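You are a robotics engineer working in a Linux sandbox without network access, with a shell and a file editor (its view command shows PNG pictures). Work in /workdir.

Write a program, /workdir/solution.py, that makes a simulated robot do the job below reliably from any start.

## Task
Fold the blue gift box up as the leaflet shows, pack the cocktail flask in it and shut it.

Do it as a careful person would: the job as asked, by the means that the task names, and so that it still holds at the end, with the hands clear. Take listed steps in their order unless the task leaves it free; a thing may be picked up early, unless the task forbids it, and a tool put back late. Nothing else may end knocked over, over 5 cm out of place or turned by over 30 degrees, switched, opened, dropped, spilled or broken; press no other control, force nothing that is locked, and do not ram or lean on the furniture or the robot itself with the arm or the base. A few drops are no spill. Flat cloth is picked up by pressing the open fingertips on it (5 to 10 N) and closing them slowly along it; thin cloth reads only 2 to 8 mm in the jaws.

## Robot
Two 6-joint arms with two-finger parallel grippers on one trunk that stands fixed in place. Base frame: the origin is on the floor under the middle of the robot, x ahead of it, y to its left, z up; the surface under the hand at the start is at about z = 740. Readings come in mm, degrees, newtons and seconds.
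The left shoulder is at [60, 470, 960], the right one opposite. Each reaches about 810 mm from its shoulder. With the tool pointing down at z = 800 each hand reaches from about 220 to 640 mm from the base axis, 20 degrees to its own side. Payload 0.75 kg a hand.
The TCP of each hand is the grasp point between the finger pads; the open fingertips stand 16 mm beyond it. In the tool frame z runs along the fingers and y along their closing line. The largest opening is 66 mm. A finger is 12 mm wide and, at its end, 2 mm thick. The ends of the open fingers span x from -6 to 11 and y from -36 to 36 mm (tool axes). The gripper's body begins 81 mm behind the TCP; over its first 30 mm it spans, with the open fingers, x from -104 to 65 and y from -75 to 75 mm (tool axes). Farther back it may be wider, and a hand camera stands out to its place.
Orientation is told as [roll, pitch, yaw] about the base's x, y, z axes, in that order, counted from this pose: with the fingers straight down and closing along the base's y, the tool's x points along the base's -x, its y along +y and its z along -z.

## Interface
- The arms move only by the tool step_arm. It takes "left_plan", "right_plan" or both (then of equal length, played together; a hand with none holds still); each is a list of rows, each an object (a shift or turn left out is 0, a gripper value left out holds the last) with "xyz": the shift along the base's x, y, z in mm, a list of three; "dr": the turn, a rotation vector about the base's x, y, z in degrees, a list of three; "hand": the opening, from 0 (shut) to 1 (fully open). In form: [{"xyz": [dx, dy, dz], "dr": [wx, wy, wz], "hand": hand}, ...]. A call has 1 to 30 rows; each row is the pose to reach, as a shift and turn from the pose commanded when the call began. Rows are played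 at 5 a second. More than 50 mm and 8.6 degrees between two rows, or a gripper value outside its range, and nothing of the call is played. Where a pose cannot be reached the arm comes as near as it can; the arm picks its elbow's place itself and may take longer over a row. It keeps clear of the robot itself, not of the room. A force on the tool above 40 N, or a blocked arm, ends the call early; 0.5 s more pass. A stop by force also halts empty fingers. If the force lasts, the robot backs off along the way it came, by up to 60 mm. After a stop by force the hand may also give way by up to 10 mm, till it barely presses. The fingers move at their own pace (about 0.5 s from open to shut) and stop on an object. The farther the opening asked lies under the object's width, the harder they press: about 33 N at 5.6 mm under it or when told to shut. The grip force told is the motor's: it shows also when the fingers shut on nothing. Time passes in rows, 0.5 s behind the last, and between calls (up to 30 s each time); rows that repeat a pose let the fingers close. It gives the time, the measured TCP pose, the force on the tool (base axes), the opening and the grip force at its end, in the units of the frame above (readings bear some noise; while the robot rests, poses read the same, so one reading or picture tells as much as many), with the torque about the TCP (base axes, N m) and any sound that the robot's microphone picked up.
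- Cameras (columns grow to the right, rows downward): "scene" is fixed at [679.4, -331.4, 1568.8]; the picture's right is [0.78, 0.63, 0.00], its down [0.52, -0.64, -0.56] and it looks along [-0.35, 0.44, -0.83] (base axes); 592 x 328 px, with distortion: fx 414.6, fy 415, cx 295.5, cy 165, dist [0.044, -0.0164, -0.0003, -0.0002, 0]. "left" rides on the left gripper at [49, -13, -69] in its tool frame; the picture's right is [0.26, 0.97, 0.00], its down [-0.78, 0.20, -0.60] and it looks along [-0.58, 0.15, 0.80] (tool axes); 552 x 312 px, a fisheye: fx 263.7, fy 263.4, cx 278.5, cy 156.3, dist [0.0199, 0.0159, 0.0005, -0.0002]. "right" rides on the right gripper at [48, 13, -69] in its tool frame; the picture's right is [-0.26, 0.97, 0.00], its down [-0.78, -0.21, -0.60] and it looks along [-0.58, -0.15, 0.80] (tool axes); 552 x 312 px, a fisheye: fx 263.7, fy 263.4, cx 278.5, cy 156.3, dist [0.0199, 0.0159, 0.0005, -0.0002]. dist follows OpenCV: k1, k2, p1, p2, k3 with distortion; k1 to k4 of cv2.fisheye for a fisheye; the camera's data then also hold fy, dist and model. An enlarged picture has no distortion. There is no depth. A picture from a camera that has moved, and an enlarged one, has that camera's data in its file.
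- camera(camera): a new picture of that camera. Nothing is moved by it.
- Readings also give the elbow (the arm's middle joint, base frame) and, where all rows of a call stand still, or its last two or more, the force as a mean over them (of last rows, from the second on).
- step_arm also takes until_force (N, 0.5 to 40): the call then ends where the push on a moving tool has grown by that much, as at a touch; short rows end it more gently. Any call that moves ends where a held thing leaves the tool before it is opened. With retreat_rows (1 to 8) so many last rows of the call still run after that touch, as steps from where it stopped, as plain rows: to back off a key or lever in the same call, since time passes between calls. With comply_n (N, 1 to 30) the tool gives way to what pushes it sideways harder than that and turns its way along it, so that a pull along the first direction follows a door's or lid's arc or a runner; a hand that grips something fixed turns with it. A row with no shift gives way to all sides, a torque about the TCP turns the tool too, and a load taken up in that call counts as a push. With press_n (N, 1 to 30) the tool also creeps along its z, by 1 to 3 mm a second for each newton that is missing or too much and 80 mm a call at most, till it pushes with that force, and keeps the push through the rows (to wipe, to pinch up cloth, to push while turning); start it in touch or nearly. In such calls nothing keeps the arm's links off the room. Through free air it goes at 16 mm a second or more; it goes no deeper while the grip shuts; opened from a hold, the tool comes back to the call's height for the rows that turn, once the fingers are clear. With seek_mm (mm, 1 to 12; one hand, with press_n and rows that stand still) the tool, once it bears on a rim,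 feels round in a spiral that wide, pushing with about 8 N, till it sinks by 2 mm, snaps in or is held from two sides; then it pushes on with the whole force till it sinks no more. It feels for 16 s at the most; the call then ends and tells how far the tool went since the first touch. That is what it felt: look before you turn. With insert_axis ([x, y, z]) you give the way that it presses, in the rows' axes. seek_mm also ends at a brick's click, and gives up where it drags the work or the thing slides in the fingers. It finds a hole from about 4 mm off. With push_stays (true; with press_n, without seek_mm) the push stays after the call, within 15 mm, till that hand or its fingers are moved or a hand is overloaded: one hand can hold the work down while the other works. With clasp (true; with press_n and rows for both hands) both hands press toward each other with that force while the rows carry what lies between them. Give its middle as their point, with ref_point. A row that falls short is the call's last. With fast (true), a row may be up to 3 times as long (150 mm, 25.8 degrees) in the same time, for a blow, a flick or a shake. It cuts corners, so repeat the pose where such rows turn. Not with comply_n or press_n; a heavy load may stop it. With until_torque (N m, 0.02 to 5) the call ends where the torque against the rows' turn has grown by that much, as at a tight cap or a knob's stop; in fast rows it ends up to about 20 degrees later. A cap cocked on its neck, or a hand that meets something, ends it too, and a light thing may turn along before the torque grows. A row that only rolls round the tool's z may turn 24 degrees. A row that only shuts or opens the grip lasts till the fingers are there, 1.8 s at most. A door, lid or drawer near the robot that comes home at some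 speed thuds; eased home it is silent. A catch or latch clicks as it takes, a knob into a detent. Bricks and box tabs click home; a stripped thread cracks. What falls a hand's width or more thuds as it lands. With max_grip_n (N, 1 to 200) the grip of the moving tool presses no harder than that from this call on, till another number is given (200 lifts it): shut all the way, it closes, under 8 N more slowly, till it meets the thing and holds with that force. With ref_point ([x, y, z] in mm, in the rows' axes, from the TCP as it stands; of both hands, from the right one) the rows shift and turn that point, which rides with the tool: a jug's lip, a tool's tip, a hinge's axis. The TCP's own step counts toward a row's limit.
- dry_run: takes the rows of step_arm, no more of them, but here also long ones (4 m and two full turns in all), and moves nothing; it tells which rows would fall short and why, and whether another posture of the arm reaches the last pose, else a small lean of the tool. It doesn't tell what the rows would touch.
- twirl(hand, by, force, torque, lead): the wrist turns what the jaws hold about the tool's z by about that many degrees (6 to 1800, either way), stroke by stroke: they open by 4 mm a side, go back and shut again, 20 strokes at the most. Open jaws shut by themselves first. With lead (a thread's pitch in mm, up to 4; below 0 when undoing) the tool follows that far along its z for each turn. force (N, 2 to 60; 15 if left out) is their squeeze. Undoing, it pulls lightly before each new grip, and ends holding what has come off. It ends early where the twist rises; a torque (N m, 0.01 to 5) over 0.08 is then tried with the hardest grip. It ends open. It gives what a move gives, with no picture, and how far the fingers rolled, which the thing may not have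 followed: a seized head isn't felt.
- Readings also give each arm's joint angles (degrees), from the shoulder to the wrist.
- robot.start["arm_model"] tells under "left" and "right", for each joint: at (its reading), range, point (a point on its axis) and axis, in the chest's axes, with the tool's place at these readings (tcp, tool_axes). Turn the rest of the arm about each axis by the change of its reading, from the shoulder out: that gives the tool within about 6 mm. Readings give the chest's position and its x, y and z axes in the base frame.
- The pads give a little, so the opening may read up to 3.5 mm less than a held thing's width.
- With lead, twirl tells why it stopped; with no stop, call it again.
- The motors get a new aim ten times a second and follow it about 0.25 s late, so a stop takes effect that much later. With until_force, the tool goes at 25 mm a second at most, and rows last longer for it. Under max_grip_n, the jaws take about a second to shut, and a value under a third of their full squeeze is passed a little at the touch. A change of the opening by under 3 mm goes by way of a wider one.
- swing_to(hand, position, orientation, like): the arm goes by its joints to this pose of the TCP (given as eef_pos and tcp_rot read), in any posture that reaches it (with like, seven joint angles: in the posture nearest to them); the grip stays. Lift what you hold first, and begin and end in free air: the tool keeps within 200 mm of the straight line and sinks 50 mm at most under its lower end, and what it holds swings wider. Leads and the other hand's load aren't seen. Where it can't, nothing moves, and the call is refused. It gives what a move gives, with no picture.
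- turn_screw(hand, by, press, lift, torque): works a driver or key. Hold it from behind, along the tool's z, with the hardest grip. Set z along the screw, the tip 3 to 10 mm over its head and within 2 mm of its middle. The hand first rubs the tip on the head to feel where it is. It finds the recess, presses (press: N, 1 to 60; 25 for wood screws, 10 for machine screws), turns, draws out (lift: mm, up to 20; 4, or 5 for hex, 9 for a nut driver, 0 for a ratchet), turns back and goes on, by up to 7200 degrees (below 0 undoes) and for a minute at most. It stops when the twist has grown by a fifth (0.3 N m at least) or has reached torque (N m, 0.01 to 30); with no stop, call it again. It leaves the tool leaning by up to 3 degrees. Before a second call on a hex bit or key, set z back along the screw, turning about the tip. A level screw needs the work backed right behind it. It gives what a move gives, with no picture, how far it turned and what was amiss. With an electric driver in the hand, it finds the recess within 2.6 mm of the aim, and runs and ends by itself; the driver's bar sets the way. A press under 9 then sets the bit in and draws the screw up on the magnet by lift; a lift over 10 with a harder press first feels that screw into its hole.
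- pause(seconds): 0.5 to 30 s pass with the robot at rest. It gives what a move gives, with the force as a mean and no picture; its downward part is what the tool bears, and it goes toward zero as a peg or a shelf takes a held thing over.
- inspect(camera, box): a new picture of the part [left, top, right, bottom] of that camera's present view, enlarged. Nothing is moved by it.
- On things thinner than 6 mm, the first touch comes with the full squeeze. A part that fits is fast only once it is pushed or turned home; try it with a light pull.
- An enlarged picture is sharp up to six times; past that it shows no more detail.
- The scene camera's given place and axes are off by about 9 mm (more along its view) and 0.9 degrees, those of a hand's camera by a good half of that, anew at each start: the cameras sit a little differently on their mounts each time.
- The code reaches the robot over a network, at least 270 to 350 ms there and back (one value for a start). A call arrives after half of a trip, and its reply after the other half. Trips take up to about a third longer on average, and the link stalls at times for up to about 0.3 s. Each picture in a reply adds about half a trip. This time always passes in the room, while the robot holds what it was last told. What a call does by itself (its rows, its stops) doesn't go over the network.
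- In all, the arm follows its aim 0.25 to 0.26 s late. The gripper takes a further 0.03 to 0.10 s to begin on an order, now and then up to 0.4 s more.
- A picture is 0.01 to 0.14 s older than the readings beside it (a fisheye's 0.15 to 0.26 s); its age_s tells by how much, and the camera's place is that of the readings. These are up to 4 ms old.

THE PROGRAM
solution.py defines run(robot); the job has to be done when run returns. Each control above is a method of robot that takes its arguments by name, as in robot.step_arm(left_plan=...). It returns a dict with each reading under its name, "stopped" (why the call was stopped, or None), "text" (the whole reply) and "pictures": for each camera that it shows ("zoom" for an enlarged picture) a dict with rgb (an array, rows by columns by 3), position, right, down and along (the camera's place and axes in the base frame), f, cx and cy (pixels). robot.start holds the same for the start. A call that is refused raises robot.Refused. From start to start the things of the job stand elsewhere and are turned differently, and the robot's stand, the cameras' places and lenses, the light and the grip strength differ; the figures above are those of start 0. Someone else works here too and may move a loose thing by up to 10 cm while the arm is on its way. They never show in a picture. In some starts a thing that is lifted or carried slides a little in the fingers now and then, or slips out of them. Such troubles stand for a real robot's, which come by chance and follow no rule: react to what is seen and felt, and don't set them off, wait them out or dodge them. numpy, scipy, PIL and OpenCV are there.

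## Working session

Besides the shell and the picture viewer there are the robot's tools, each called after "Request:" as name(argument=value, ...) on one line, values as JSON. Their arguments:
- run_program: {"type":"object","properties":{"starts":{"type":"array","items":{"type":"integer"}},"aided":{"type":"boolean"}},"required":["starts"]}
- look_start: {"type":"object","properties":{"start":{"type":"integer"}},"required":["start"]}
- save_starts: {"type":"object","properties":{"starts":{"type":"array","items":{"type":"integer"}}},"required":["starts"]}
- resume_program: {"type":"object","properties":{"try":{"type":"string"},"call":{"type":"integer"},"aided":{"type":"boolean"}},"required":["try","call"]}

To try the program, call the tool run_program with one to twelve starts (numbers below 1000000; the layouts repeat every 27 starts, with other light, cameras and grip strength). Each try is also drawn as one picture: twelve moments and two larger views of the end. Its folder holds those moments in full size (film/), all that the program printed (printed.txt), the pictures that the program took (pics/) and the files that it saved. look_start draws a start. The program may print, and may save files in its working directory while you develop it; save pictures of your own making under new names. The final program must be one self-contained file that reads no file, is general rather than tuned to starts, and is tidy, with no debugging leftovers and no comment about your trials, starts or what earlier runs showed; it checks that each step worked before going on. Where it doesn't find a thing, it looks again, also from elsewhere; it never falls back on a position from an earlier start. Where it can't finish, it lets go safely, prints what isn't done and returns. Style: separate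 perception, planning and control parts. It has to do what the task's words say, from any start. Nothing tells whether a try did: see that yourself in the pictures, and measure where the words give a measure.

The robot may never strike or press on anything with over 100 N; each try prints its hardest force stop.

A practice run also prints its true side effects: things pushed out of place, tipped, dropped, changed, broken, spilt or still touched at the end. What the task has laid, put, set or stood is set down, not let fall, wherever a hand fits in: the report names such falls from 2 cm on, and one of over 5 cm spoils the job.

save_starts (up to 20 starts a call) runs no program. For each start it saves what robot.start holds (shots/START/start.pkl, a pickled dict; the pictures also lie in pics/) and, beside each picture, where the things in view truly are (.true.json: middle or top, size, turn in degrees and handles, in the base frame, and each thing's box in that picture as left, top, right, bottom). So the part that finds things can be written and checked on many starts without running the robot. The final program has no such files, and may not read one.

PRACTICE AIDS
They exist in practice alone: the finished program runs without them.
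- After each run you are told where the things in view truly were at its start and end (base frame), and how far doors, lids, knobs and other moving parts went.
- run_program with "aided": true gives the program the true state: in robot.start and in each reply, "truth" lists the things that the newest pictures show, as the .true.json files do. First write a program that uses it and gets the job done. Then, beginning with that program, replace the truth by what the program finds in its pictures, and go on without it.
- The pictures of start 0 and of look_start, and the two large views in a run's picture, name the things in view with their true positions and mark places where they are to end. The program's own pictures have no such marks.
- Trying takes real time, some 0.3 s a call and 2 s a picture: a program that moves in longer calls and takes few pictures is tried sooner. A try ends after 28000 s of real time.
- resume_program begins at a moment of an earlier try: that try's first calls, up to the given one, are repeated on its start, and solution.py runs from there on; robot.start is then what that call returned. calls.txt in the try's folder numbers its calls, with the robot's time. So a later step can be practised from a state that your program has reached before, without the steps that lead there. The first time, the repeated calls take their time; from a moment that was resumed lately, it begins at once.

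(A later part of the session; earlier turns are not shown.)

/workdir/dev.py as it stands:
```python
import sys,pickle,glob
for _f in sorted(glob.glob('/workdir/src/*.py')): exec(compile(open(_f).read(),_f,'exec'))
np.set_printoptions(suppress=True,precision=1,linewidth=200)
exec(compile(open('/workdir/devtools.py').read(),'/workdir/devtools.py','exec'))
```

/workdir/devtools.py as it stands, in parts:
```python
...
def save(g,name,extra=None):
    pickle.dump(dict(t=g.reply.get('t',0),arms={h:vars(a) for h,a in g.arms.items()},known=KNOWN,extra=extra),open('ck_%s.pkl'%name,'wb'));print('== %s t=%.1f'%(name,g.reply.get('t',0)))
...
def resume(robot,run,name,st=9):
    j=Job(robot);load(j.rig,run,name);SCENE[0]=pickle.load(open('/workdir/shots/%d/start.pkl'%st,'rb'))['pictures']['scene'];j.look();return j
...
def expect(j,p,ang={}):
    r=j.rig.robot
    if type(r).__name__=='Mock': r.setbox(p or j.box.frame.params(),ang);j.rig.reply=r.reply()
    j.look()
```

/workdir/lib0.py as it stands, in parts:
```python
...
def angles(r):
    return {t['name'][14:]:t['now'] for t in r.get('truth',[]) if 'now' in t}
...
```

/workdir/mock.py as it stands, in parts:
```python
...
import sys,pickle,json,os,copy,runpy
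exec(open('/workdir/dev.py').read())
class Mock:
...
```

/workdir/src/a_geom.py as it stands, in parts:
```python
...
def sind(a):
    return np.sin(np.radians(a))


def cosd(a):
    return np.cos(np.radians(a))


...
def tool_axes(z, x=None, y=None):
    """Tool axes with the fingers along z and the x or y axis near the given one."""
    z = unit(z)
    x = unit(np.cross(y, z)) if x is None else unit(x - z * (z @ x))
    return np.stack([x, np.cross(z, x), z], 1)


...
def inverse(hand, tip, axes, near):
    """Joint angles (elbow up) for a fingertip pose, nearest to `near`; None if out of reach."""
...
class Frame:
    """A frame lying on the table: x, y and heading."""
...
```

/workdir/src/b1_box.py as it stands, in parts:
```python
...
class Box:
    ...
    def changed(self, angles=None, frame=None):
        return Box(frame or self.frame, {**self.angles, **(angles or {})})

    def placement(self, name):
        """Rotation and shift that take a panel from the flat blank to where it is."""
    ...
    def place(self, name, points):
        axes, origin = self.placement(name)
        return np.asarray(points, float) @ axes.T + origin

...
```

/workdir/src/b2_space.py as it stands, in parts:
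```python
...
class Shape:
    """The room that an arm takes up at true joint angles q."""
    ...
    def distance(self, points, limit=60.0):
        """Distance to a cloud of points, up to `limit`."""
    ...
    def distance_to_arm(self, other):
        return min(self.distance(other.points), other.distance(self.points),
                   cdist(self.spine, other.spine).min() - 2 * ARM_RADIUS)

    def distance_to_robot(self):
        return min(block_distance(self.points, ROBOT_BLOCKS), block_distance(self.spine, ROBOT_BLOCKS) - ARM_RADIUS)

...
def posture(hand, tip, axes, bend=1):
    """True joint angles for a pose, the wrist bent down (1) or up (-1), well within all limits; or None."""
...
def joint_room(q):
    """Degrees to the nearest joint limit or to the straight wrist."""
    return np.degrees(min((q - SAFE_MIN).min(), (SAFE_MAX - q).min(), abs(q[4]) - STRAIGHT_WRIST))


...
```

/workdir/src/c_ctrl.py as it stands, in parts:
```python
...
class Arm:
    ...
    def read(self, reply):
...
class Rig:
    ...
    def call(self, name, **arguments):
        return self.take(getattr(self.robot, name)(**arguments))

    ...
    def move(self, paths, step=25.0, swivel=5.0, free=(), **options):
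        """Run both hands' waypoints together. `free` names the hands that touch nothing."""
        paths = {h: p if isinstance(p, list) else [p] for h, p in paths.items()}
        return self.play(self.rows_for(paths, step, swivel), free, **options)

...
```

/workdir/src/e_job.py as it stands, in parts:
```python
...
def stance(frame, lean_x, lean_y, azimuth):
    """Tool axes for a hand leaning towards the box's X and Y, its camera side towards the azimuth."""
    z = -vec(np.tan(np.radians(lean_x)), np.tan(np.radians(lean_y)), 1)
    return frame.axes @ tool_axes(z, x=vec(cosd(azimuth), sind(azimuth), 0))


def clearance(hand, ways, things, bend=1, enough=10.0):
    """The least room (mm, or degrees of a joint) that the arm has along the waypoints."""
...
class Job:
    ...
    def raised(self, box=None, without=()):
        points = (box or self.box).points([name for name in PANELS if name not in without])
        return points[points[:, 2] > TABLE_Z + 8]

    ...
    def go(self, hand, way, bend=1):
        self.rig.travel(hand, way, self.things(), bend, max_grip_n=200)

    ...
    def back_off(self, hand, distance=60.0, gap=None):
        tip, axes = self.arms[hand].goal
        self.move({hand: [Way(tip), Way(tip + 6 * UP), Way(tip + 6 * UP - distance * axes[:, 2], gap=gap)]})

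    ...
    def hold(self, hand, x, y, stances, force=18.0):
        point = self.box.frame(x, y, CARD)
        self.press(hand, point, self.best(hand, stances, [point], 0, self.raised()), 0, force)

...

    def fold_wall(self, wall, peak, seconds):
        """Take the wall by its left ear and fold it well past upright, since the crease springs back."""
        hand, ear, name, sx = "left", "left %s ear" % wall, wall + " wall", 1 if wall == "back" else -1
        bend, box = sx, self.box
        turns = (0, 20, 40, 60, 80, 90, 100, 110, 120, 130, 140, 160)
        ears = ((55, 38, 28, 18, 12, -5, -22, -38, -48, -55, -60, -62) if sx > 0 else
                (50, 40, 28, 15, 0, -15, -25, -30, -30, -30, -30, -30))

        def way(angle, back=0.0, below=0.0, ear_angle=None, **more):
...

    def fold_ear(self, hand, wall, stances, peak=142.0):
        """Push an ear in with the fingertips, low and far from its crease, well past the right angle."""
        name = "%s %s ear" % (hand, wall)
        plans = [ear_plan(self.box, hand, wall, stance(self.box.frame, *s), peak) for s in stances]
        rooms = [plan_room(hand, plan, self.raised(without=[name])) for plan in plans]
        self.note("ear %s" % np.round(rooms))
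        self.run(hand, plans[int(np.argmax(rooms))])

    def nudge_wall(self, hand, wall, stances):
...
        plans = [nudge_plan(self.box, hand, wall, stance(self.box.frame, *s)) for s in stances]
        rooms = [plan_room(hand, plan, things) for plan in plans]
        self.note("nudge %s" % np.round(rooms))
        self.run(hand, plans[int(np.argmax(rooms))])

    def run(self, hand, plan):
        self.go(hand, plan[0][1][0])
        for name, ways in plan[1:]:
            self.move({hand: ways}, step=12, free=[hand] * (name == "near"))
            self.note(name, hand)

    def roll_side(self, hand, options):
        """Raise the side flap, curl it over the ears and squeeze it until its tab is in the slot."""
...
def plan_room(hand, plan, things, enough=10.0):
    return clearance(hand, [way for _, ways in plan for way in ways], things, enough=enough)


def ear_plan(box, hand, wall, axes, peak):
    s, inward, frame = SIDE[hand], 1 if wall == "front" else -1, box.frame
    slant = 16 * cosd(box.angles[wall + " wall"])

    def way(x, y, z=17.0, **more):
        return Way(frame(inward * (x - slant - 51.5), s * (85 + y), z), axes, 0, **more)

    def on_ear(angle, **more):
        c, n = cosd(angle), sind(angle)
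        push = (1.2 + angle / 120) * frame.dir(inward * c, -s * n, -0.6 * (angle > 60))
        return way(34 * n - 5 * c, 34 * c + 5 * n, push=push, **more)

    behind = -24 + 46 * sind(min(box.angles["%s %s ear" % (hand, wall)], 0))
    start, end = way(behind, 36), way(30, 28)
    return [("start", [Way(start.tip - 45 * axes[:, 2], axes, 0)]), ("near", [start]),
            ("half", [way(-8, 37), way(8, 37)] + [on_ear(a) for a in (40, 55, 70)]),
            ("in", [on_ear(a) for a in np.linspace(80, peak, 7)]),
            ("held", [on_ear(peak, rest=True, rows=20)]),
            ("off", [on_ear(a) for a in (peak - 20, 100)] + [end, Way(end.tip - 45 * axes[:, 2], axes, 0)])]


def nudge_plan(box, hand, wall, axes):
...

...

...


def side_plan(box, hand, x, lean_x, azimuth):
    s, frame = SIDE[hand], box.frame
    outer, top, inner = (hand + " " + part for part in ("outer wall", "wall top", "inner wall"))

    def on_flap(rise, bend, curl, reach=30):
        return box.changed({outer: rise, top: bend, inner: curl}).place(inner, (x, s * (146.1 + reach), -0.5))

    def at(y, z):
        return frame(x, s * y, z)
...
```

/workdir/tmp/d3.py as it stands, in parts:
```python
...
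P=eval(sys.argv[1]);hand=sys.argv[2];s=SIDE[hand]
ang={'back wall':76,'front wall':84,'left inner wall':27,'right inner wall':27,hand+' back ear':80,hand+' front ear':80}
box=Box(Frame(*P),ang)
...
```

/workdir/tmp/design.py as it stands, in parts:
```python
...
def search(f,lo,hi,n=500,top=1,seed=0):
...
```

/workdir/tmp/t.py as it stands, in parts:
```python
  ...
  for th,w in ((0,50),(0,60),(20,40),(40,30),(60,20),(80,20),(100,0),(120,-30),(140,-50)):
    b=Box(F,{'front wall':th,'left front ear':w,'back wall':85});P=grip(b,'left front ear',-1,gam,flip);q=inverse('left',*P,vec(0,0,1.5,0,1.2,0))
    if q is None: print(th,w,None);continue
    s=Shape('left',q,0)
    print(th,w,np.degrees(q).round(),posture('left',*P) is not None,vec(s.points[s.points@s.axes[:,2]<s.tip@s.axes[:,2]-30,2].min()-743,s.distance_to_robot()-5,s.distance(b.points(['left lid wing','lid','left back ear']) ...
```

```bash
cd /workdir
python - <<'E'
import re
s=open('src/e_job.py').read()
a=s.index('    def nudge_wall'); b=s.index('    def run(self')
s=s[:a]+'''    def nudge_wall(self, hand, wall, stances):
        """Draw a wall upright by its folded ear."""
        things = self.raised(self.box.changed({"back wall": 94}), without=[n for n in PANELS if n.endswith("ear")])
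        plans = [nudge_plan(self.box, hand, wall, stance(self.box.frame, *s)) for s in stances]
        rooms = [plan_room(hand, plan, things) for plan in plans]
        self.note("nudge %s" % np.round(rooms))
        self.run(hand, plans[int(np.argmax(rooms))])

'''+s[b:]
a=s.index('def nudge_plan'); b=s.index('def side_plan')
s=s[:a]+'''def nudge_plan(box, hand, wall, axes):
    name, ear = wall + " wall", "%s %s ear" % (hand, wall)
    spot = (82 if wall == "back" else -82, SIDE[hand] * 116, CARD / 2)

    def way(angle, gap, back=0.0, **more):
        return Way(box.changed({name: angle, ear: 88}).place(ear, spot) - back * axes[:, 2], axes, gap, **more)

    now = box.angles[name]
    return [("start", [way(now, 24, 60)]), ("near", [way(now, 24)]), ("gripped", [way(now, 0, rows=3)]),
            ("drawn", [way(86, 0, push=-2 * UP), way(94, 0, push=-3 * UP, rows=4)]),
            ("off", [way(88, 0), way(88, 24, rows=3), way(88, 24, 60)])]


'''+s[b:]
open('src/e_job.py','w').write(s)
E
cat > solution.py <<'E'
exec(open('/workdir/dev.py').read())
def run(robot):
    j=resume(robot,'043','lefts');g=j.rig;expect(j,(420,79,-3),{'back wall':76,'front wall':78,'left back ear':79,'left front ear':85,'left inner wall':27})
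    j.back_off(R);j.look();j.box=j.box.changed({'back wall':95})
    j.hold(R,-5,-35,[(lx,ly,az) for lx in(-15,-22) for ly in(-25,-35) for az in(90,180,150)],25);j.look()
    for w in('back','front'):
        j.nudge_wall(L,w,[(lx,ly,180) for lx in(-15,-25,-32) for ly in(0,8)]);expect(j,None,{w+' wall':84})
    save(g,'nudged')
    j.roll_side(L,[(-15,-16,180),(-10,-18,180),(-15,-22,180)]);save(g,'side')
E
python mock.py 9 2>&1 | grep -v "^near\|^bend\|^down" | cut -c1-200 | tail -40
```

```text
stance (-22, -25, 90) [ -3. -15. -13.  -5. -15.  -1.   8.  -9.  -3. -99. -99. -99.]  bw=76 fw=78 lbe=79 lfe=85 liw=27 box 420 79 741 h-3 t0 
nudge [-16.   2. -11.   3.  -6.   9.]  
gripped [28.8 86.1 38.5] e[-0.   0.  -0.1] 0.0 F[0. 0. 0.] g0.0 
drawn [16.4 87.8 25.8] e[-2.1  1.7 -4. ] 0.6 F[0. 0. 0.] g0.0 
off [-10.   93.2  83.6] e[-0.  0. -0.] 0.0 F[0. 0. 0.] g24.0 
nudge [-11.   7.   2.   7.   2.   3.]  bw=84 
gripped [-27.5  86.1  37.8] e[ 0. -0.  0.] 0.0 F[0. 0. 0.] g0.0 
drawn [-20.7  87.9  26.2] e[-2.3  1.8 -3.6] 0.6 F[0. 0. 0.] g0.0 
off [-37.   94.2  90.5] e[-0.   0.   0.1] 0.0 F[0. 0. 0.] g24.0 
== nudged t=28.6
side [6. 6. 3.]  fw=84 
under [-10.  149.7  34. ] e[-0.  0. -0.] 0.0 F[0. 0. 0.] g66.0 
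half [-10.6 107.1  93.9] e[-0.6 -3.3  2.2] 0.5 F[0. 0. 0.] g66.0 
up [-12.9  35.1  95. ] e[-2.9 -3.3 -0.3] 0.4 F[0. 0. 0.] g66.0 
wait [-12.9  35.1  95. ] e[-2.9 -3.3 -0.3] 0.4 F[0. 0. 0.] g66.0 
loose [ -9.9 126.6  84.3] e[ 0.1 -0.   0.1] 0.0 F[0. 0. 0.] g66.0 
behind [-10.  162.1  36.4] e[-0.  0. -0.] 0.0 F[0. 0. 0.] g18.0 
up again [-11.8  85.3  61.9] e[-1.8 -3.9  1.1] 0.4 F[0. 0. 0.] g18.0 
squeezed [-13.2  88.6  16.7] e[-3.2  3.1 -5.3] 0.8 F[0. 0. 0.] g0.0 
off [-28.6  85.5  79.1] e[-0.1  0.  -0. ] 0.0 F[0. 0. 0.] g26.0 
== side t=66.2
MOCK done: 36 calls 66 s
```

Request:
resume_program(try="runs/043_start9", call=88, aided=true)

```text
start 9: the program ran to its end; ended at 371 s after 32 calls; force stops 0; side effects: none; picture: runs/049_start9/film.png
truly, at the start (base frame, mm): blue gift box middle [314.0, 98.0, 741.0], turned -86.0 degrees; cocktail flask middle [482.0, -138.0, 752.0], turned -127.0 degrees; blue gift box inside top [318.0, 98.0, 743.0], turned -86.0 degrees; blue gift box right inner wall middle [324.0, -73.0, 741.0], turned to 0.0 degrees (shut 90.0, open 0.0); blue gift box right wall top middle [322.0, -45.0, 741.0], turned to -0.0 degrees (shut 90.0, open 0.0); blue gift box right outer wall middle [321.0, -16.0, 741.0], turned to -0.0 degrees (shut 90.0, open 0.0); blue gift box left outer wall middle [307.0, 212.0, 741.0], turned to -0.0 degrees (shut 90.0, open 0.0); blue gift box right back ear middle [396.0, -5.0, 741.0], turned to 0.0 degrees (shut 90.0, open 0.0); blue gift box back wall middle [391.0, 102.0, 741.0], turned to -0.0 degrees (shut 90.0, open 0.0); blue gift box left back ear middle [382.0, 209.0, 741.0], turned to 0.0 degrees (shut 90.0, open 0.0); blue gift box left wall top middle [305.0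, 240.0, 741.0], turned to -0.0 degrees (shut 90.0, open 0.0); blue gift box front wall middle [237.0, 93.0, 741.0], turned to 0.0 degrees (shut 90.0, open 0.0); blue gift box left front ear middle [231.0, 200.0, 741.0], turned to -0.0 degrees (shut 90.0, open 0.0); blue gift box right front ear middle [245.0, -14.0, 741.0], turned to -0.0 degrees (shut 90.0, open 0.0); blue gift box left inner wall middle [303.0, 268.0, 741.0], turned to 0.0 degrees (shut 90.0, open 0.0); blue gift box lid middle [466.0, 107.0, 741.0], turned to -0.0 degrees (shut 90.0, open 0.0)
truly, at the end (base frame, mm): blue gift box middle [425.0, 80.0, 741.0], turned -96.0 degrees; cocktail flask middle [482.0, -138.0, 752.0], turned -127.0 degrees; blue gift box inside top [429.0, 79.0, 743.0], turned -96.0 degrees; blue gift box front wall middle [371.0, 86.0, 766.0], turned to 82.6 degrees (shut 90.0, open 0.0); blue gift box left inner wall middle [435.0, 178.0, 800.0], turned to 67.7 degrees (shut 90.0, open 0.0); blue gift box right outer wall middle [413.0, -34.0, 742.0], turned to 0.9 degrees (shut 90.0, open 0.0); blue gift box right front ear middle [359.0, -21.0, 765.0], turned to -1.1 degrees (shut 90.0, open 0.0); blue gift box back wall middle [481.0, 74.0, 767.0], turned to 79.2 degrees (shut 90.0, open 0.0); blue gift box left front ear middle [402.0, 170.0, 768.0], turned to 84.9 degrees (shut 90.0, open 0.0); blue gift box left wall top middle [438.0, 199.0, 785.0], turned to 32.9 degrees (shut 90.0, open 0.0); blue gift box right back ear middle [470.0, -33.0, 765.0], turned to -1.0 degrees (shut 90.0, open 0.0); blue gift box left outer wall middle [436.0, 183.0, 762.0], turned to 51.9 degrees (shut 90.0, open 0.0); blue gift box right wall top middle [410.0, -62.0, 742.0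], turned to 0.2 degrees (shut 90.0, open 0.0); blue gift box left back ear middle [469.0, 165.0, 769.0], turned to 79.0 degrees (shut 90.0, open 0.0); blue gift box left lid wing middle [505.0, 167.0, 842.0], turned to 0.2 degrees (shut 90.0, open 0.0); blue gift box lid middle [495.0, 72.0, 841.0], turned to -0.2 degrees (shut 90.0, open 0.0)
truly, parts that move: blue gift box right inner wall turns from 90 (shut) to 0 (open) degrees: 0 at the start, 0 to 0 on the way, 0 at the end; blue gift box right wall top turns from 90 (shut) to 0 (open) degrees: -0 at the start, -0 to 0.2 on the way, 0.2 at the end; blue gift box right outer wall turns from 90 (shut) to 0 (open) degrees: -0 at the start, -0 to 1.1 on the way, 0.9 at the end; blue gift box left outer wall turns from 90 (shut) to 0 (open) degrees: -0 at the start, -0 to 92.7 on the way, 51.9 at the end; blue gift box right back ear turns from 90 (shut) to 0 (open) degrees: 0 at the start, -1.1 to 0 on the way, -1 at the end; blue gift box back wall turns from 90 (shut) to 0 (open) degrees: -0 at the start, -0 to 87.9 on the way, 79.2 at the end; blue gift box left back ear turns from 90 (shut) to 0 (open) degrees: 0 at the start, 0 to 101.6 on the way, 79 at the end; blue gift box left wall top turns from 90 (shut) to 0 (open) degrees: -0 at the start, -0 to 60.4 on the way, 32.9 at the end
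.   8.]  
near [30.6 87.3 39.2] e[ 0.5  1.  -0.1] 0.2 F[-5.  3.  4.] g24.1 
gripped [30.7 85.9 39.4] e[ 0.5 -0.5  0.1] 1.6 F[-4.  3.  3.] g3.1 lbe=86 
drawn [20.6 83.7 32.1] e[ 2.  -2.7  2.4] 2.2 F[ 4. -4.  6.] g3.1 bw=88 lbe=90 
off [-8.1 93.2 83.9] e[ 1.6 -0.4  0.3] 0.2 F[ 5. -6. -6.] g24.1 bw=82 lbe=79 
nudge [-11.   7.   3.   7.   2.   2.]  
near [-28.3  86.1  37. ] e[-0.9  0.  -0.7] 0.3 F[-4.  5.  3.] g24.1 
gripped [-27.7  83.9  36.9] e[-0.4 -2.1 -0.9] 0.4 F[-6.  2.  1.] g3.1 lfe=87 box 419 79 741 h-3 t0 
drawn [-20.   82.9  32.1] e[-1.6 -3.3  2.3] 0.8 F[-8.  5. 15.] g3.1 fw=89 lfe=90 
off [-37.7  93.6  91. ] e[-0.8 -0.7  0.5] 0.4 F[ 6. -6. -4.] g24.1 fw=84 lfe=85 
== nudged t=331.3
side [8. 5. 3.]  
near [-13.8 186.4  38.3] e[ 1.  -0.4  1.3] 0.4 F[-4.  1.  4.] g65.8 
under [-12.9 150.1  34.1] e[2.  0.3 0.1] 0.1 F[-5.  2.  5.] g65.8 
half [-13.1 111.3  94.7] e[1.9 0.8 3. ] 0.5 F[ 0.  2. -6.] g66.1 liw=42 low=39 lwt=7 
up [-13.3  37.2  98. ] e[ 1.5 -1.3  2.6] 0.4 F[-5.  3.  4.] g65.8 bw=79 fw=83 lbe=89 lfe=89 liw=52 low=88 lwt=10 
wait [-13.4  36.1  97.6] e[ 1.5 -2.5  2.2] 0.3 F[ 3. -1. -1.] g65.5 low=89 box 419 78 741 h-3 t0 
loose [-13.5 128.7  84.8] e[1.2 1.7 0.6] 0.4 F[ 1. -1.  3.] g65.8 lbe=79 lfe=85 liw=28 low=48 
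behind [-13.4 163.5  37.3] e[1.4 0.8 0.8] 0.2 F[-3.  2.  4.] g17.9 
up again [-14.   89.6  61.4] e[ 0.8 -0.1  0.5] 0.2 F[-6.  6.  4.] g17.6 bw=78 lbe=90 lfe=90 liw=33 low=90 lwt=5 
bend [-13.7  82.6  57.4] e[ 1.  -0.3  0. ] 0.4 F[-4.  8.  9.] g17.9 bw=77 fw=82 lbe=102 lfe=112 liw=52 low=93 lwt=20 
bend [-13.7  81.6  55.6] e[ 0.9 -0.5  1.7] 0.7 F[-0.  3.  4.] g18.2 lbe=101 liw=53 lwt=34 
bend [-17.8  81.6  44.3] e[-3.2 -1.3 -5.8] 1.1 F[ 0. -0.  6.] g16.5 bw=78 lbe=89 lfe=89 liw=96 low=88 lwt=48 
bend [-18.8  81.5  38.4] e[-4.3 -0.4 -6.6] 0.8 F[-4.  3.  4.] g21.0 liw=90 lwt=60 
down [-19.3  80.2  31.5] e[-4.8 -1.6 -4.8] 0.7 F[-2. -0.  5.] g18.5 liw=101 low=89 lwt=59 
down [-19.1  82.5  30.7] e[-4.6 -2.8 -1.3] 0.7 F[-8.  4. 14.] g11.8 lbe=90 liw=112 low=90 lwt=60 
down [-20.7  82.3  20.9] e[0. 0. 0.] 0.0 F[ 1. -3. -1.] g12.0 bw=79 lfe=90 liw=119 lwt=55 box 418 80 741 h-3 t0 stopped in row 3 (left hand): the held thing left the tool; the commanded pose is now the measured one
squeezed [-21.   84.   23.9] e[ 1.6 -1.7  1.9] 1.3 F[ 3. -3. -1.] g8.4 bw=80 fw=83 liw=121 lwt=58 box 423 78 743 h-6 t1 
off [-33.2  79.6  94.2] e[ 8.  -2.6 14.6] 2.1 F[ 6. -5. -6.] g26.0 bw=79 lbe=79 lfe=85 liw=68 low=52 lwt=33 box 425 80 741 h-6 t0 
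== side t=370.6
```

```bash
cd /workdir && cut -c1-220 runs/035_start9/printed.txt | head -60; echo; cut -c1-220 runs/036_start9/printed.txt | head -30; echo; cut -c1-220 runs/038_start9/printed.txt | head -60
```

```text
free [85.2 93.5 17.4] e [ 0.8 -1.8  1.1] 0.8 F [-2.  1.  7.] g2.0 lbe=53 box 314 100 742 h3 t0 
40 [73.8 98.4 30.5] e [ 1.1 -0.1  1.3] 1.6 F [ 6. -2. -6.] g2.2 bw=36 fw=1 lbe=28 box 315 101 743 h4 t1 
[-17.7  34.1 119.5 -74.3  51.4  81. ]
90 [ 56.1 100.5  34.5] e [1.9 0.4 0. ] 1.4 F [-5.  0.  6.] g2.0 bw=88 fw=1 lbe=-5 box 315 101 742 h4 t0 
[-15.2  36.3 126.1 -87.8  58.7 156.2]
130 [46.5 89.8 39.6] e [ 1.  -0.4  1.9] 0.6 F [ 6. -3. -3.] g2.0 bw=128 fw=1 lbe=-69 box 312 101 743 h3 t1 
[-31.6  30.2 105.8 -26.9  54.3 151.4]
150 [40.7 89.2 36.7] e [ 2.8 -2.1  3.6] 1.1 F [ 6. -4. -1.] g2.0 bw=140 fw=2 lbe=-72 rbe=-5 box 305 99 743 h1 t1 
[-41.   22.  118.2 -13.7  31.4 141.4]
162 [39.7 90.3 32.7] e [ 3.4 -2.4  4.5] 1.6 F [ 6. -5. -2.] g2.0 bw=144 fw=1 lbe=-71 rbe=-14 box 296 99 742 h-2 t0 
[-47.2  19.4 126.2   8.5  16.  117.4]
Traceback (most recent call last):
  File "solution.py", line 9, in run
    zoom(g,b.frame(0,0,30),200);save(g,'peak',b.frame.params())
                                ~~~~^^^^^^^^^^^^^^^^^^^^^^^^^^^
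  File "/workdir/devtools.py", line 47, in save
    pickle.dump(dict(t=g.reply['t'],arms={h:vars(a) for h,a in g.arms.items()},known=KNOWN,extra=extra),open('ck_%s.pkl'%name,'wb'));print('== %s t=%.1f'%(name,g.reply['t']))
                       ~~~~~~~^^^^^
KeyError: 't'

free [85.2 93.5 17.4] e [ 0.8 -1.8  1.1] 0.8 F [-2.  1.  7.] g2.0 lbe=53 box 314 100 742 h3 t0 
90 [ 56.  100.6  34.2] e [ 1.8  0.1 -0.3] 1.4 F [-5.  0.  6.] g2.0 bw=88 fw=1 lbe=-5 box 314 101 742 h4 t0 
[-15.3  36.4 126.1 -88.   58.6 156.3]
130 [44.  93.6 36.9] e [ 1.3 -0.3  0.6] 0.6 F [ 7. -3. -5.] g2.0 bw=129 fw=1 lbe=-54 box 313 101 742 h3 t1 
[-27.2  27.6 116.1 -46.   45.7 164.1]
143 [38.5 92.5 36.9] e [ 2.4 -0.5  3. ] 0.8 F [ 7. -3. -3.] g2.0 bw=139 fw=2 lbe=-59 rbe=-5 box 313 101 743 h3 t2 
[-33.2  22.3 122.3 -42.9  31.8 165.7]
== peak t=66.0
held [38.6 92.7 36.6] e [ 2.5 -1.3  2.7] 0.8 F [0. 0. 2.] g2.0 bw=140 fw=2 lbe=-59 rbe=-7 box 311 100 743 h2 t2 
85 [61.2 99.3 33.8] e [-0.6  0.6 -0.6] 0.2 F [ 4. -0. -9.] g2.0 bw=84 fw=1 lbe=-18 lfe=1 low=1 rbe=-1 box 347 90 743 h25 t1 
== back t=97.8
off [ 80.1 148.4  65.7] e [0.3 1.1 1.1] 0.3 F [ 4. -1. -8.] g30.0 bw=82 fw=1 lbe=-18 lfe=1 rbe=-1 box 348 90 741 h25 t0 
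== off t=99.9
later [ 79.3 148.9  66.3] e [-0.6  1.2  1.7] 0.3 F [ 2. -1. -5.] g30.0 bw=82 fw=1 lbe=-18 lfe=1 rbe=-1 box 348 90 741 h25 t0 

slid [  2.1 186.6   3.2] e[-3.1 -5.9 -0.8] 1.1 F[-12.   0.  17.] g64.7 bw=70 lbe=-17 box 396 96 742 h-16 t0 
eased [  1.8 186.2   3.2] e[ 0.6 -4.  -0.8] 0.9 F[-7.  0.  5.] g65.8 bw=70 lbe=-18 box 399 97 742 h-16 t0 
moved  bw=70 lbe=-18 box 400 98 742 h-16 t0 
slid [ -1.  186.4   3.2] e[-2.  -3.1 -0.8] 0.7 F[ 7. -3.  9.] g65.8 bw=70 lbe=-18 box 400 98 742 h-16 t0 
eased [ -0.9 186.7   3.4] e[-1.9 -2.8 -0.6] 0.3 F[ 1. -1.  3.] g66.1 bw=70 lbe=-18 box 400 98 742 h-16 t0 
moved  bw=70 lbe=-18 box 400 98 742 h-16 t0 
== p2 t=133.6
pinched [-69.1  93.1  22.5] e[ 2.8  1.8 -1. ] 1.7 F[-1.  6. 24.] g51.5 bw=70 lbe=-18 lfe=57 rbe=-1 box 400 99 742 h-16 t0 
let go  bw=70 lbe=-18 lfe=26 box 400 95 742 h-16 t0 
== pinch t=157.7
in [-88.9 103.5  20.4] e[-0.4  0.1  1.7] 0.3 F[-7.  3. 10.] g55.7 bw=70 lbe=-18 lfe=26 rbe=-1 box 400 95 742 h-16 t0 
gripped [-87.2 105.2  21.6] e[ 3.1 -0.1  6.3] 0.9 F[-7.  4. 16.] g2.2 bw=70 lbe=-17 lfe=45 box 396 82 742 h-19 t0 
peak [-27.8 109.2  37.3] e[  2.8 -11.    9.9] 3.0 F[-4.  1.  4.] g2.2 bw=77 fw=140 lbe=-20 lfe=-27 rbe=-1 rfe=-6 box 403 76 742 h-12 t0 
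held [-27.4 109.4  37. ] e[  1.4 -12.6   9.6] 2.8 F[-0.  0.  3.] g2.0 bw=77 fw=140 lbe=-20 lfe=-26 rbe=-1 rfe=-8 box 403 75 742 h-11 t1 
back [-55.5 112.9  37. ] e[ 0.6 -4.6  3. ] 2.1 F[ 2. -1.  3.] g2.0 bw=76 fw=85 lbe=-20 lfe=-8 low=4 rfe=-1 box 419 86 750 h-4 t5 
off  bw=76 fw=84 lbe=-20 lfe=-6 rfe=-1 box 420 87 742 h-4 t0 
== front t=216.4
stance (0, -30, -90) [10. 10. 10.]  bw=76 fw=84 lbe=-20 lfe=-6 rfe=-1 box 420 87 742 h-4 t0 
stance (0, 15, 90) [  8.  10.   7.   4.  10. -99.   5.   1.   6.   5.]  bw=76 fw=84 lbe=-20 lfe=-6 rbe=-1 rfe=-1 box 421 89 742 h-4 t0 
ear [-38.3  88.1  26.6] e[ 0.5 12.4 -2.8] 1.0 F[-2.  6.  1.] g0.0 fw=86 lbe=-20 lfe=96 liw=1 lwt=1 rbe=-1 rfe=-1 box 428 85 742 h-7 t0 
off  bw=76 fw=83 lfe=49 liw=1 lwt=1 rbe=-1 rfe=-1 box 428 85 742 h-7 t0 
stance (-7, 53, -10) [8.]  bw=76 fw=83 lfe=49 liw=1 lwt=1 rbe=-1 rfe=-1 box 428 85 742 h-7 t0 
ear [27.2 76.5 29. ] e[-3.4  0.4 -3.5] 0.5 F[ 3.  2. -0.] g0.0 bw=87 lbe=112 lfe=49 liw=1 low=-1 lwt=1 rbe=-1 rfe=-1 box 428 85 742 h-7 t0 
off  fw=83 lbe=63 lfe=49 liw=1 lwt=1 rbe=-1 rfe=-1 box 428 85 742 h-7 t0 
== lefts t=261.7
stance (0, 30, -90) [7. 6. 7. 6.]  lbe=63 lfe=49 liw=1 lwt=1 rbe=-1 rfe=-1 box 428 85 742 h-7 t0 
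stance (0, -15, -90) [ 8.  9. -9.  4.  9.  4.  6.  2.  7.  6.]  fw=83 lbe=63 lfe=49 liw=1 lwt=1 rbe=-1 rfe=-1 box 427 85 741 h-7 t0 
ear [-30.5 -84.2  31.1] e[ 6.7 -5.7  1.3] 0.6 F[-0. -3. -0.] g0.0 fw=92 lbe=63 lfe=49 liw=1 low=1 lwt=1 rbe=-1 rfe=112 box 434 87 744 h-4 t1 
off  fw=84 lbe=63 lfe=49 liw=1 lwt=1 rbe=-1 rfe=61 box 434 87 741 h-4 t0 
stance (0, -53, 195) [6.]  fw=84 lbe=63 lfe=49 liw=1 lwt=1 rbe=-1 rfe=61 box 434 87 741 h-4 t0 
ear [ 59.  -87.3  31.8] e[ 20.6 -12.    4. ] 2.1 F[-1. -8.  6.] g0.0 bw=93 lbe=63 lfe=49 liw=1 lwt=1 rbe=16 rfe=61 box 427 89 741 h-7 t0 
off  fw=84 lbe=63 lfe=49 liw=1 lwt=1 rbe=12 rfe=61 box 423 90 741 h-9 t0 
== ears t=297.1
```

View /workdir/runs/049_start9/film.png

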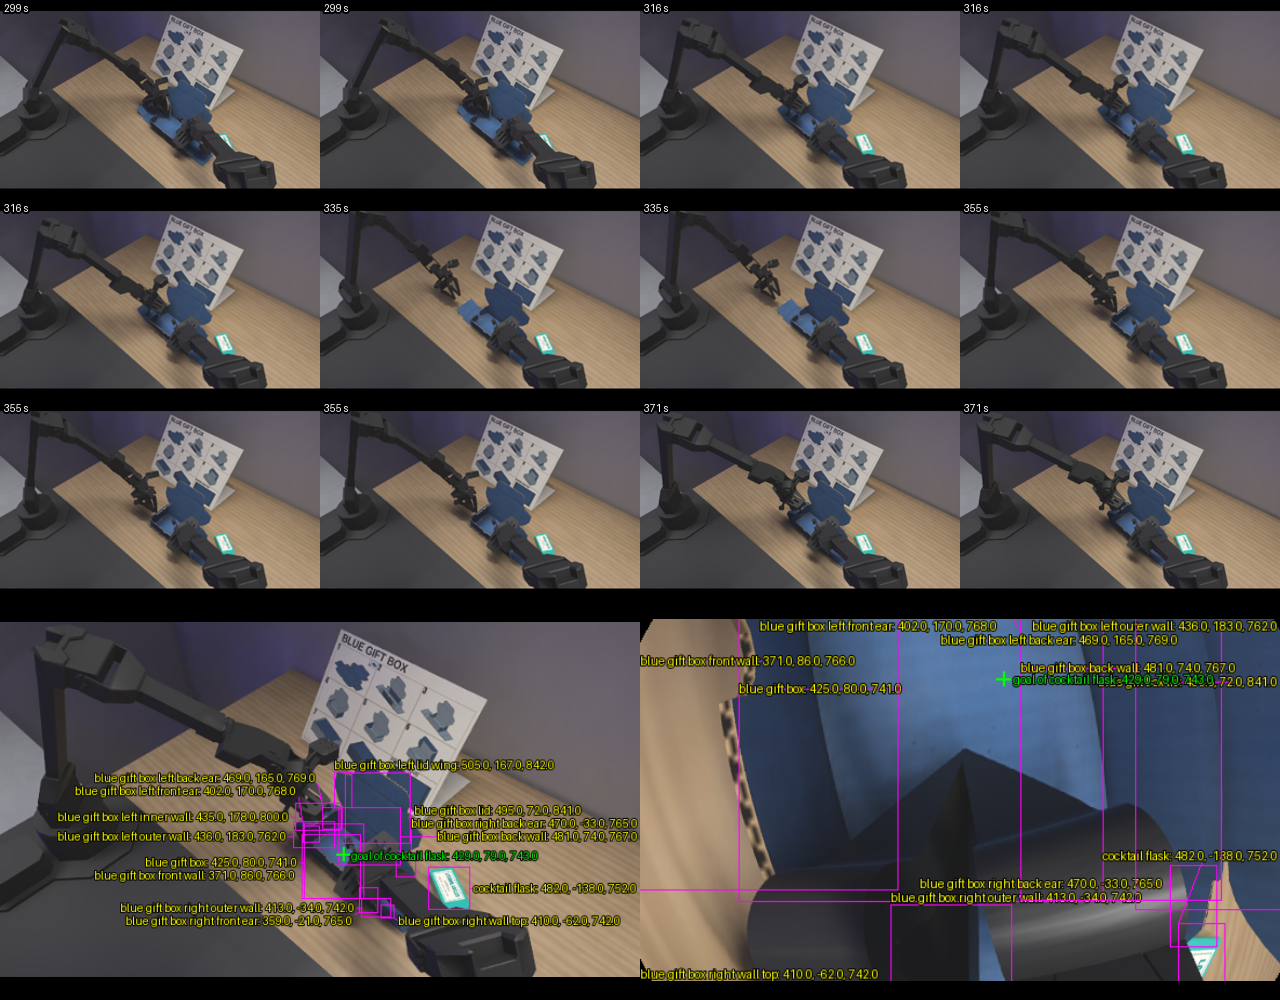

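```bash
cd /workdir
cat runs/038_start9/solution.py runs/041_start9/solution.py runs/036_start9/solution.py; cat tmp/d3.py; cat mock.py
```

```text
exec(open('/workdir/dev.py').read())
def run(robot):
    j=resume(robot,'036','off');g=j.rig;expect(j,(348,90,25),{'back wall':82,'left back ear':-18})
    P2=Frame(405,100,-15)
    for i in range(2):
        j.slide(L,P2,(0,186),[(0,0,90),(0,0,-90)]);expect(j,(405,100,-15));j.note('moved')
        if np.abs(j.box.frame.params()-P2.params()).max()<4: break
    save(g,'p2')
    j.pinch(L,'left front ear',-72,-1,tilt=45);expect(j,None,{'left front ear':25});save(g,'pinch')
    j.fold_wall('front',146,25);expect(j,None,{'front wall':84,'left front ear':-18});save(g,'front')
    j.hold(R,0,-115,[(0,-30,a) for a in(-90,180,90)])
    j.fold_ear(L,'front',[(lx,ly,a) for lx,ly in((0,15),(-10,25)) for a in(30,90,135,180,-90)]);expect(j,None,{'left front ear':70})
    j.fold_ear(L,'back',[(-7,53,-10)]);expect(j,None,{'left back ear':70})
    j.back_off(R);save(g,'lefts')
    j.hold(L,0,125,[(0,30,a) for a in(-90,180,90,0)])
    j.fold_ear(R,'front',[(lx,-ly,-a) for lx,ly in((0,15),(-10,25)) for a in(30,90,135,180,-90)]);expect(j,None,{'right front ear':70})
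    j.fold_ear(R,'back',[(0,-53,195)]);expect(j,None,{'right back ear':70})
    j.back_off(L);save(g,'ears')
exec(open('/workdir/dev.py').read())
def run(robot):
    j=resume(robot,'038','front');g=j.rig;expect(j,(420,87,-4),{'back wall':76,'front wall':84,'left back ear':-20,'left front ear':-6})
    j.pinch(L,'left inner wall',-20,-1,tilt=55);expect(j,None,{'left inner wall':15,'left wall top':15});save(g,'pinch')
    j.hold(R,0,-115,[(0,-30,a) for a in(-90,180,90)]);j.look()
    j.fold_ear(L,'front',[(lx,ly,a) for lx,ly in((0,15),(-10,25)) for a in(30,90,135,180,-90)]);expect(j,None,{'left front ear':70})
    j.fold_ear(L,'back',[(-7,53,-10)]);expect(j,None,{'left back ear':70})
    j.back_off(R);save(g,'lefts')
    j.hold(R,0,-35,[(lx,ly,a) for lx in(-10,0) for ly in(-30,-40) for a in(0,-90,90,180)]);j.look();save(g,'hold')
    j.roll_side(L);save(g,'side');zoom(g,j.box.frame(0,60,30),130)
exec(open('/workdir/tmp/explib.py').read())
def run(robot):
    g=Rig(robot);load(g,'032','grip');b=tbx(g.reply);n='left back ear';SCENE[0]=pickle.load(open('/workdir/shots/9/start.pkl','rb'))['pictures']['scene']
    release(g,R);go(g,R,Way(vec(300,-250,900),tool_axes(-up,x=vec(-1,0,0))));lg(g,L,'free')
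    TH=[0,20,40,60,80,90,100,110,120,130,140,150,160,170];WS=[55,38,28,18,12,-5,-22,-38,-48,-55,-60,-62,-75,-75]
    G=lambda th,**k:grip(b.changed({'back wall':th,n:np.interp(th,TH,WS)}),n,1,30,-1,**k)
    for a,c in((0,90),(90,130),(130,143)):
        g.move({L:[G(t) for t in np.linspace(a,c,int((c-a)/5)+1)[1:]]});lg(g,L,c);print(np.degrees(g.arms[L].q))
    g.move({L:G(143,rest=True)})
    save(g,'peak',b.frame.params())
    g.call('pause',seconds=25);lg(g,L,'held')
    g.move({L:[G(t) for t in np.linspace(143,85,12)[1:]]});lg(g,L,85)
    save(g,'back',b.frame.params())
    g.move({L:[G(85,gap=30,rows=2),G(85,back=60)]});lg(g,L,'off');save(g,'off');g.call('pause',seconds=10);lg(g,L,'later')
exec(open('/workdir/tmp/design.py').read())
exec(open('/workdir/dev.py').read())
P=eval(sys.argv[1]);hand=sys.argv[2];s=SIDE[hand]
ang={'back wall':76,'front wall':84,'left inner wall':27,'right inner wall':27,hand+' back ear':80,hand+' front ear':80}
box=Box(Frame(*P),ang)
for wall in('back',):
    pts=raised(box,'%s %s ear'%(hand,wall),wall+' wall')
    f=lambda lx,ly,az:plan_room(hand,nudge_plan(box,hand,wall,stance(box.frame,lx,s*ly,az)),pts,20)
    print(P,hand,wall,search(f,(-25,20,-180),(55,62,180),500,4))
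# offline kinematic stand-in for the robot: python3 mock.py START [file]
import sys,pickle,json,os,copy,runpy
exec(open('/workdir/dev.py').read())
class Mock:
    class Refused(Exception): pass
    def __init__(s,st,grip=None):
        d='/workdir/shots/%d/'%(st%27);s.start=pickle.load(open(d+'start.pkl','rb'))
        s.start['truth']=json.load(open(d+'pics/000_scene.true.json'))['things']
        s.a={h:Arm(h) for h in HANDS};s.t=0;s.n=0;s.trace=[]
        for a in s.a.values(): a.read(s.start);a.restart();a.hand_cmd=1
    def reply(s):
        r={'stopped':None,'text':'','t':s.t,'truth':s.start['truth'],'pictures':{}};s.n+=1
        for h,a in s.a.items():
            p,R=forward(h,a.q);q=np.degrees(a.q);q[[0,3,5]]*=-SIDE[h]
            r.update({h+'_eef_pos':p-16*R[:,2],h+'_tcp_rot':to_rpy(R),h+'_joint angles':np.insert(q,2,0),h+'_finger_gap':a.gap,h+'_ft_force':np.zeros(3),h+'_torque':np.zeros(3),h+'_finger_force':0})
        return r
    def go(s,a,p,R,near=None):
        q=inverse(a.hand,p,R,a.q if near is None else near)
        if q is None: print('MOCK: out of reach',a.hand,p);return
        q=q-a.sag(q);a.q=q-np.clip(q-a.q,-FRICTION,FRICTION)
    def step_arm(s,left_plan=None,right_plan=None,**k):
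        n=len(left_plan or right_plan);assert n<=30
        last={h:(np.zeros(3),np.eye(3)) for h in HANDS};base={h:s.a[h].command for h in HANDS}
        for i in range(n):
            for h,pl in zip(HANDS,(left_plan,right_plan)):
                if not pl: continue
                a=s.a[h];r=pl[i];d=np.array(r['xyz']);T=turn(r['dr']);m=3 if k.get('fast') else 1
                if np.linalg.norm(d-last[h][0])>50*m or np.linalg.norm(turn_of(T@last[h][1].T))>8.6*m: raise s.Refused('row too long %s %d'%(h,i))
                last[h]=d,T;R=T@base[h][1];p=base[h][0]-16*base[h][1][:,2]+d+16*R[:,2]
                s.go(a,p,R);a.command=p,R
                if 'hand' in r:a.gap=66*r['hand']
            s.trace.append((s.n,{h:(a.q.copy(),a.gap) for h,a in s.a.items()}))
        s.t+=.2*n+.9;return s.reply()
    def swing_to(s,hand,position,orientation,like):
        a=s.a[hand];R=from_rpy(orientation);p=np.array(position)+16*R[:,2];q=np.radians(np.delete(like,2));q[[0,3,5]]*=-SIDE[hand]
        s.go(a,p,R,q);a.command=p,R;s.t+=2;return s.reply()
    def restore(s,g):
        for h,a in g.arms.items(): vars(s.a[h]).update(copy.deepcopy(vars(a)))
        if os.path.exists('/workdir/tmp/mockbox.txt'): s.setbox(*eval(open('/workdir/tmp/mockbox.txt').read()))
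        g.reply=s.reply()
    def setbox(s,p,ang={}):
        s.ang={**getattr(s,'ang',{}),**ang};s.start['truth']=[dict(name='blue gift box',centre=[p[0],p[1],741],yaw=p[2]-90,tilt=0)]+[dict(name='blue gift box '+k,now=v) for k,v in s.ang.items()]
    def pause(s,seconds): s.t+=seconds;return s.reply()
    def camera(s,camera,**k):
        r=s.reply();r['pictures']={camera:s.start['pictures'][camera],'zoom':s.start['pictures'][camera]};return r
    inspect=camera
if __name__=='__main__':
    st=int(sys.argv[1]);d='/tmp/mock_start%d'%st;os.makedirs(d,exist_ok=True);os.chdir(d)
    m=Mock(st);runpy.run_path(sys.argv[2] if len(sys.argv)>2 else '/workdir/solution.py')['run'](m);print('MOCK done: %d calls %.0f s'%(m.n,m.t))
```

```bash
cd /workdir && cat tmp/design.py && python - <<'E'
s=open('src/e_job.py').read()
a=s.index('    def fold_wall'); b=s.index('    def fold_ear')
s=s[:a]+'''    def fold_wall(self, wall, stances, peak=165.0, seconds=20):
        """Raise the wall by its left ear; the right hand then lays it nearly flat, since the crease springs back."""
        self.run("left", raise_plan(self.box, wall), 1 if wall == "back" else -1)
        self.look()
        self.box = self.box.changed({wall + " wall": self.box.angles[wall + " wall"]})
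        plans = [flatten_plan(self.box, wall, stance(self.box.frame, *s), peak) for s in stances]
        rooms = [flatten_room(self.box, wall, plan) for plan in plans]
        self.note("flatten %s" % np.round(rooms))
        plan = plans[int(np.argmax(rooms))]
        self.run("right", plan[:3])
        tip, axes = self.arms["left"].goal
        self.move({"left": [Way(tip, gap=20, rows=3), Way(tip - 60 * axes[:, 2])]})
        self.note("let go")
        self.run("right", plan[3:4], go=False)
        self.rig.call("pause", seconds=seconds)
        self.note("held", "right")
        self.run("right", plan[4:], go=False)

'''+s[b:]
s=s.replace('''    def run(self, hand, plan):
        self.go(hand, plan[0][1][0])
        for name, ways in plan[1:]:
''','''    def run(self, hand, plan, bend=1, go=True):
        if go:
            self.go(hand, plan[0][1][0], bend)
        for name, ways in plan[go:]:
''')
s=s.replace('''def ear_plan(''','''def raise_plan(box, wall, peak=132.0):
    ear, name, sx = "left %s ear" % wall, wall + " wall", 1 if wall == "back" else -1
    turns = (0, 20, 40, 60, 80, 90, 100, 110, 120, 130, 140)
    ears = ((55, 38, 28, 18, 12, -5, -18, -28, -34, -38, -40) if sx > 0 else
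            (50, 40, 28, 15, 0, -15, -25, -30, -30, -30, -30))

    def way(angle, back=0.0, below=0.0, **more):
        axes, origin = box.changed({name: angle, ear: np.interp(angle, turns, ears)}).placement(ear)
        z = -vec(sx * sind(30), cosd(30), 0)
        tip = vec(sx * 84.5, 103, CARD / 2 - below) - back * z
        return Way(axes @ tip + origin, axes @ tool_axes(z, y=-sx * UP), **more)

    return [("start", [way(0, 60, 5, gap=56)]), ("near", [way(0, 25, 5)]), ("in", [way(0, 8, 3)]),
            ("gripped", [way(0, 0, 0, gap=0, rows=5)]),
            ("raised", [way(a) for a in np.linspace(0, peak, 26)[1:]] + [way(peak, rest=True)])]


def flatten_plan(box, wall, axes, peak):
    name, sx, y = wall + " wall", 1 if wall == "back" else -1, -55
    reach = 46 if wall == "back" else 36

    def way(angle, off=1.5, force=0.0, back=0.0, **more):
        turned, origin = box.changed({name: angle}).placement(name)
        tip = turned @ vec(sx * (51.5 + reach), y, -off) + origin - back * axes[:, 2]
        return Way(tip, axes, 0, force * turned[:, 2], **more)

    now = box.angles[name]
    return [("start", [way(now, 14, back=45)]), ("near", [way(now, 14)]), ("on", [way(now + 3, force=3, rows=2)]),
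            ("flat", [way(a, force=4 + (a - now) / 9) for a in np.linspace(now + 8, peak, 7)]
             + [way(peak, force=8, rest=True)]),
            ("eased", [way(a) for a in np.linspace(peak, 100, 12)[1:]]),
            ("off", [way(88, 6), way(88, 16, back=45)])]


def flatten_room(box, wall, plan, enough=10.0):
    def things(angle, ears):
        points = box.changed({wall + " wall": angle, "right %s ear" % wall: ears}).points()
        return points[points[:, 2] > TABLE_Z + 8]

    ways = dict(plan)
    stages = ((ways["start"] + ways["near"], things(130, 0)), (ways["flat"][-1:], things(165, -35)),
              (ways["eased"][-1:], things(100, -15)), (ways["off"], things(90, -15)))
    return min(clearance("right", ways, points[np.linalg.norm(points - ways[0].tip, axis=1) > 25], enough=enough)
               for ways, points in stages)


def ear_plan(''')
open('src/e_job.py','w').write(s)
E
cat > tmp/d5.py <<'E'
exec(open('/workdir/tmp/design.py').read())
exec(open('/workdir/dev.py').read())
wall=sys.argv[1];P=eval(sys.argv[2])
box=Box(Frame(*P),{'back wall':100,'left back ear':-20,'right back ear':-15} if wall=='front' else {})
rp=raise_plan(box,wall);bend=1 if wall=='back' else -1
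ways=[w for _,ws in rp for w in ws];q=posture(L,ways[0].tip,ways[0].axes,bend);rm=[]
pts=box.points(['lid','left lid wing','back wall','left back ear']) if wall=='front' else np.zeros((0,3))
for w in ways:
    q=inverse(L,w.tip,w.axes,q);sh=Shape(L,q,w.gap or 0);rm.append((joint_room(q),sh.distance(pts),sh.distance_to_robot()))
print(np.array(rm).T.round())
box=box.changed({wall+' wall':130})
def f(lx,ly,az):
    p=flatten_plan(box,wall,stance(box.frame,lx,ly,az),165);r=flatten_room(box,wall,p,20)
    if r>-50:
        w=p[2][1][0];r=min(r,Shape(R,posture(R,w.tip,w.axes),0).distance_to_arm(sh)-15)
    return r
print(search(f,(-40,-58,-180),(55,10,180),400,4))
E
(python tmp/d5.py back "(315,100,0)" & python tmp/d5.py front "(405,100,-15)"; wait)
```

```text
exec(open('/workdir/dev.py').read())
L,R='left','right'
def stance(F,lx,ly,az): return F.axes@tool_axes(-vec(np.tan(np.radians(lx)),np.tan(np.radians(ly)),1),x=vec(cosd(az),sind(az),0))
def marg(h,tip,axes,gap,pts,other=None,full=False):
    q=posture(h,tip,axes)
    if q is None: return (None,None) if full else -99
    s=Shape(h,q,gap);w=chain(h,q)[1]
    m=dict(table=s.points[s.points@s.axes[:,2]<s.tip@s.axes[:,2]-30,2].min()-745,robot=s.distance_to_robot()-10,box=s.distance(pts),joint=joint_room(q))
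    if other is not None: m['arm']=s.distance_to_arm(other)-10
    return (m,s) if full else min(m.values())
def show(h,path,other=None):
    ms=[marg(h,*p,other=other,full=True) for p in path]
    if any(m[0] is None for m in ms): return 'unreachable %s'%[m[0] is None for m in ms]
    q=np.degrees([posture(h,*p[:2]) for p in path])
    return ' '.join('%s=%.0f'%(k,min(m[0][k] for m in ms)) for k in ms[0][0])+' q %s..%s'%(q[0].round(),q[-1].round())
def search(f,lo,hi,n=500,top=1,seed=0):
    r=np.random.default_rng(seed);lo,hi=np.array(lo,float),np.array(hi,float)
    X=r.uniform(lo,hi,(n,len(lo)));v=np.array([f(*x) for x in X]);out=[]
    for i in np.argsort(-v)[:max(top,3)]:
        x,b=X[i],v[i]
        for k in range(n//4):
            y=np.clip(x+r.normal(0,1,len(x))*(hi-lo)*.08*r.uniform(.1,1),lo,hi);c=f(*y)
            if c>b:x,b=y,c
        out.append((round(b,1),x.round()))
    return sorted(out,key=lambda o:-o[0])[:top]
def but(b,*names): return b.points([n for n in PANELS if n not in names])
def raised(b,*names):
    p=but(b,*names);return p[p[:,2]>748]
[[ 21.  19.  19.  18.  21.  23.  25.  26.  28.  29.  30.  31.  31.  31.  31.  32.  32.  26.  18.  13.  10.   7.   4.   0.  -3.  -7. -11. -17. -23. -23.]
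 [ 60.  60.  60.  60.  60.  60.  60.  60.  60.  60.  60.  60.  60.  60.  60.  60.  60.  60.  60.  60.  60.  60.  60.  60.  60.  60.  60.  60.  60.  60.]
 [211. 203. 199. 196. 192. 183. 175. 168. 162. 157. 154. 144. 135. 127. 121. 114. 108. 103. 100. 110. 117. 122. 126. 129. 123. 109.  96.  83.  70.  70.]]
[(np.float64(3.4), array([ 37., -40., 116.])), (3.3, array([ 34., -36., -68.])), (1.8, array([ 29., -29., 111.])), (1.7, array([ 27., -28.,  10.]))]
[[ 14.  19.  21.  22.  25.  26.  27.  28.  31.  34.  34.  33.  31.  30.  29.  28.  28.  27.  27.  28.  29.  31.  33.  34.  34.  33.  32.  31.  29.  29.]
 [ 60.  60.  60.  60.  60.  60.  60.  60.  60.  60.  57.  53.  54.  55.  55.  55.  55.  58.  60.  60.  60.  60.  60.  60.  60.  55.  49.  43.  38.  38.]
 [-16.   8.  18.  21.  12.  22.  34.  43.  52.  61.  70.  79.  88.  98. 108. 119. 130. 136. 134. 127. 120. 118. 113. 114. 118. 128. 137. 147. 158. 158.]]
[(7.3, array([-16.,  -5., 142.])), (4.5, array([-18., -15., 153.])), (2.0, array([-21., -30., 160.])), (1.4, array([ -21.,  -22., -180.]))]
```

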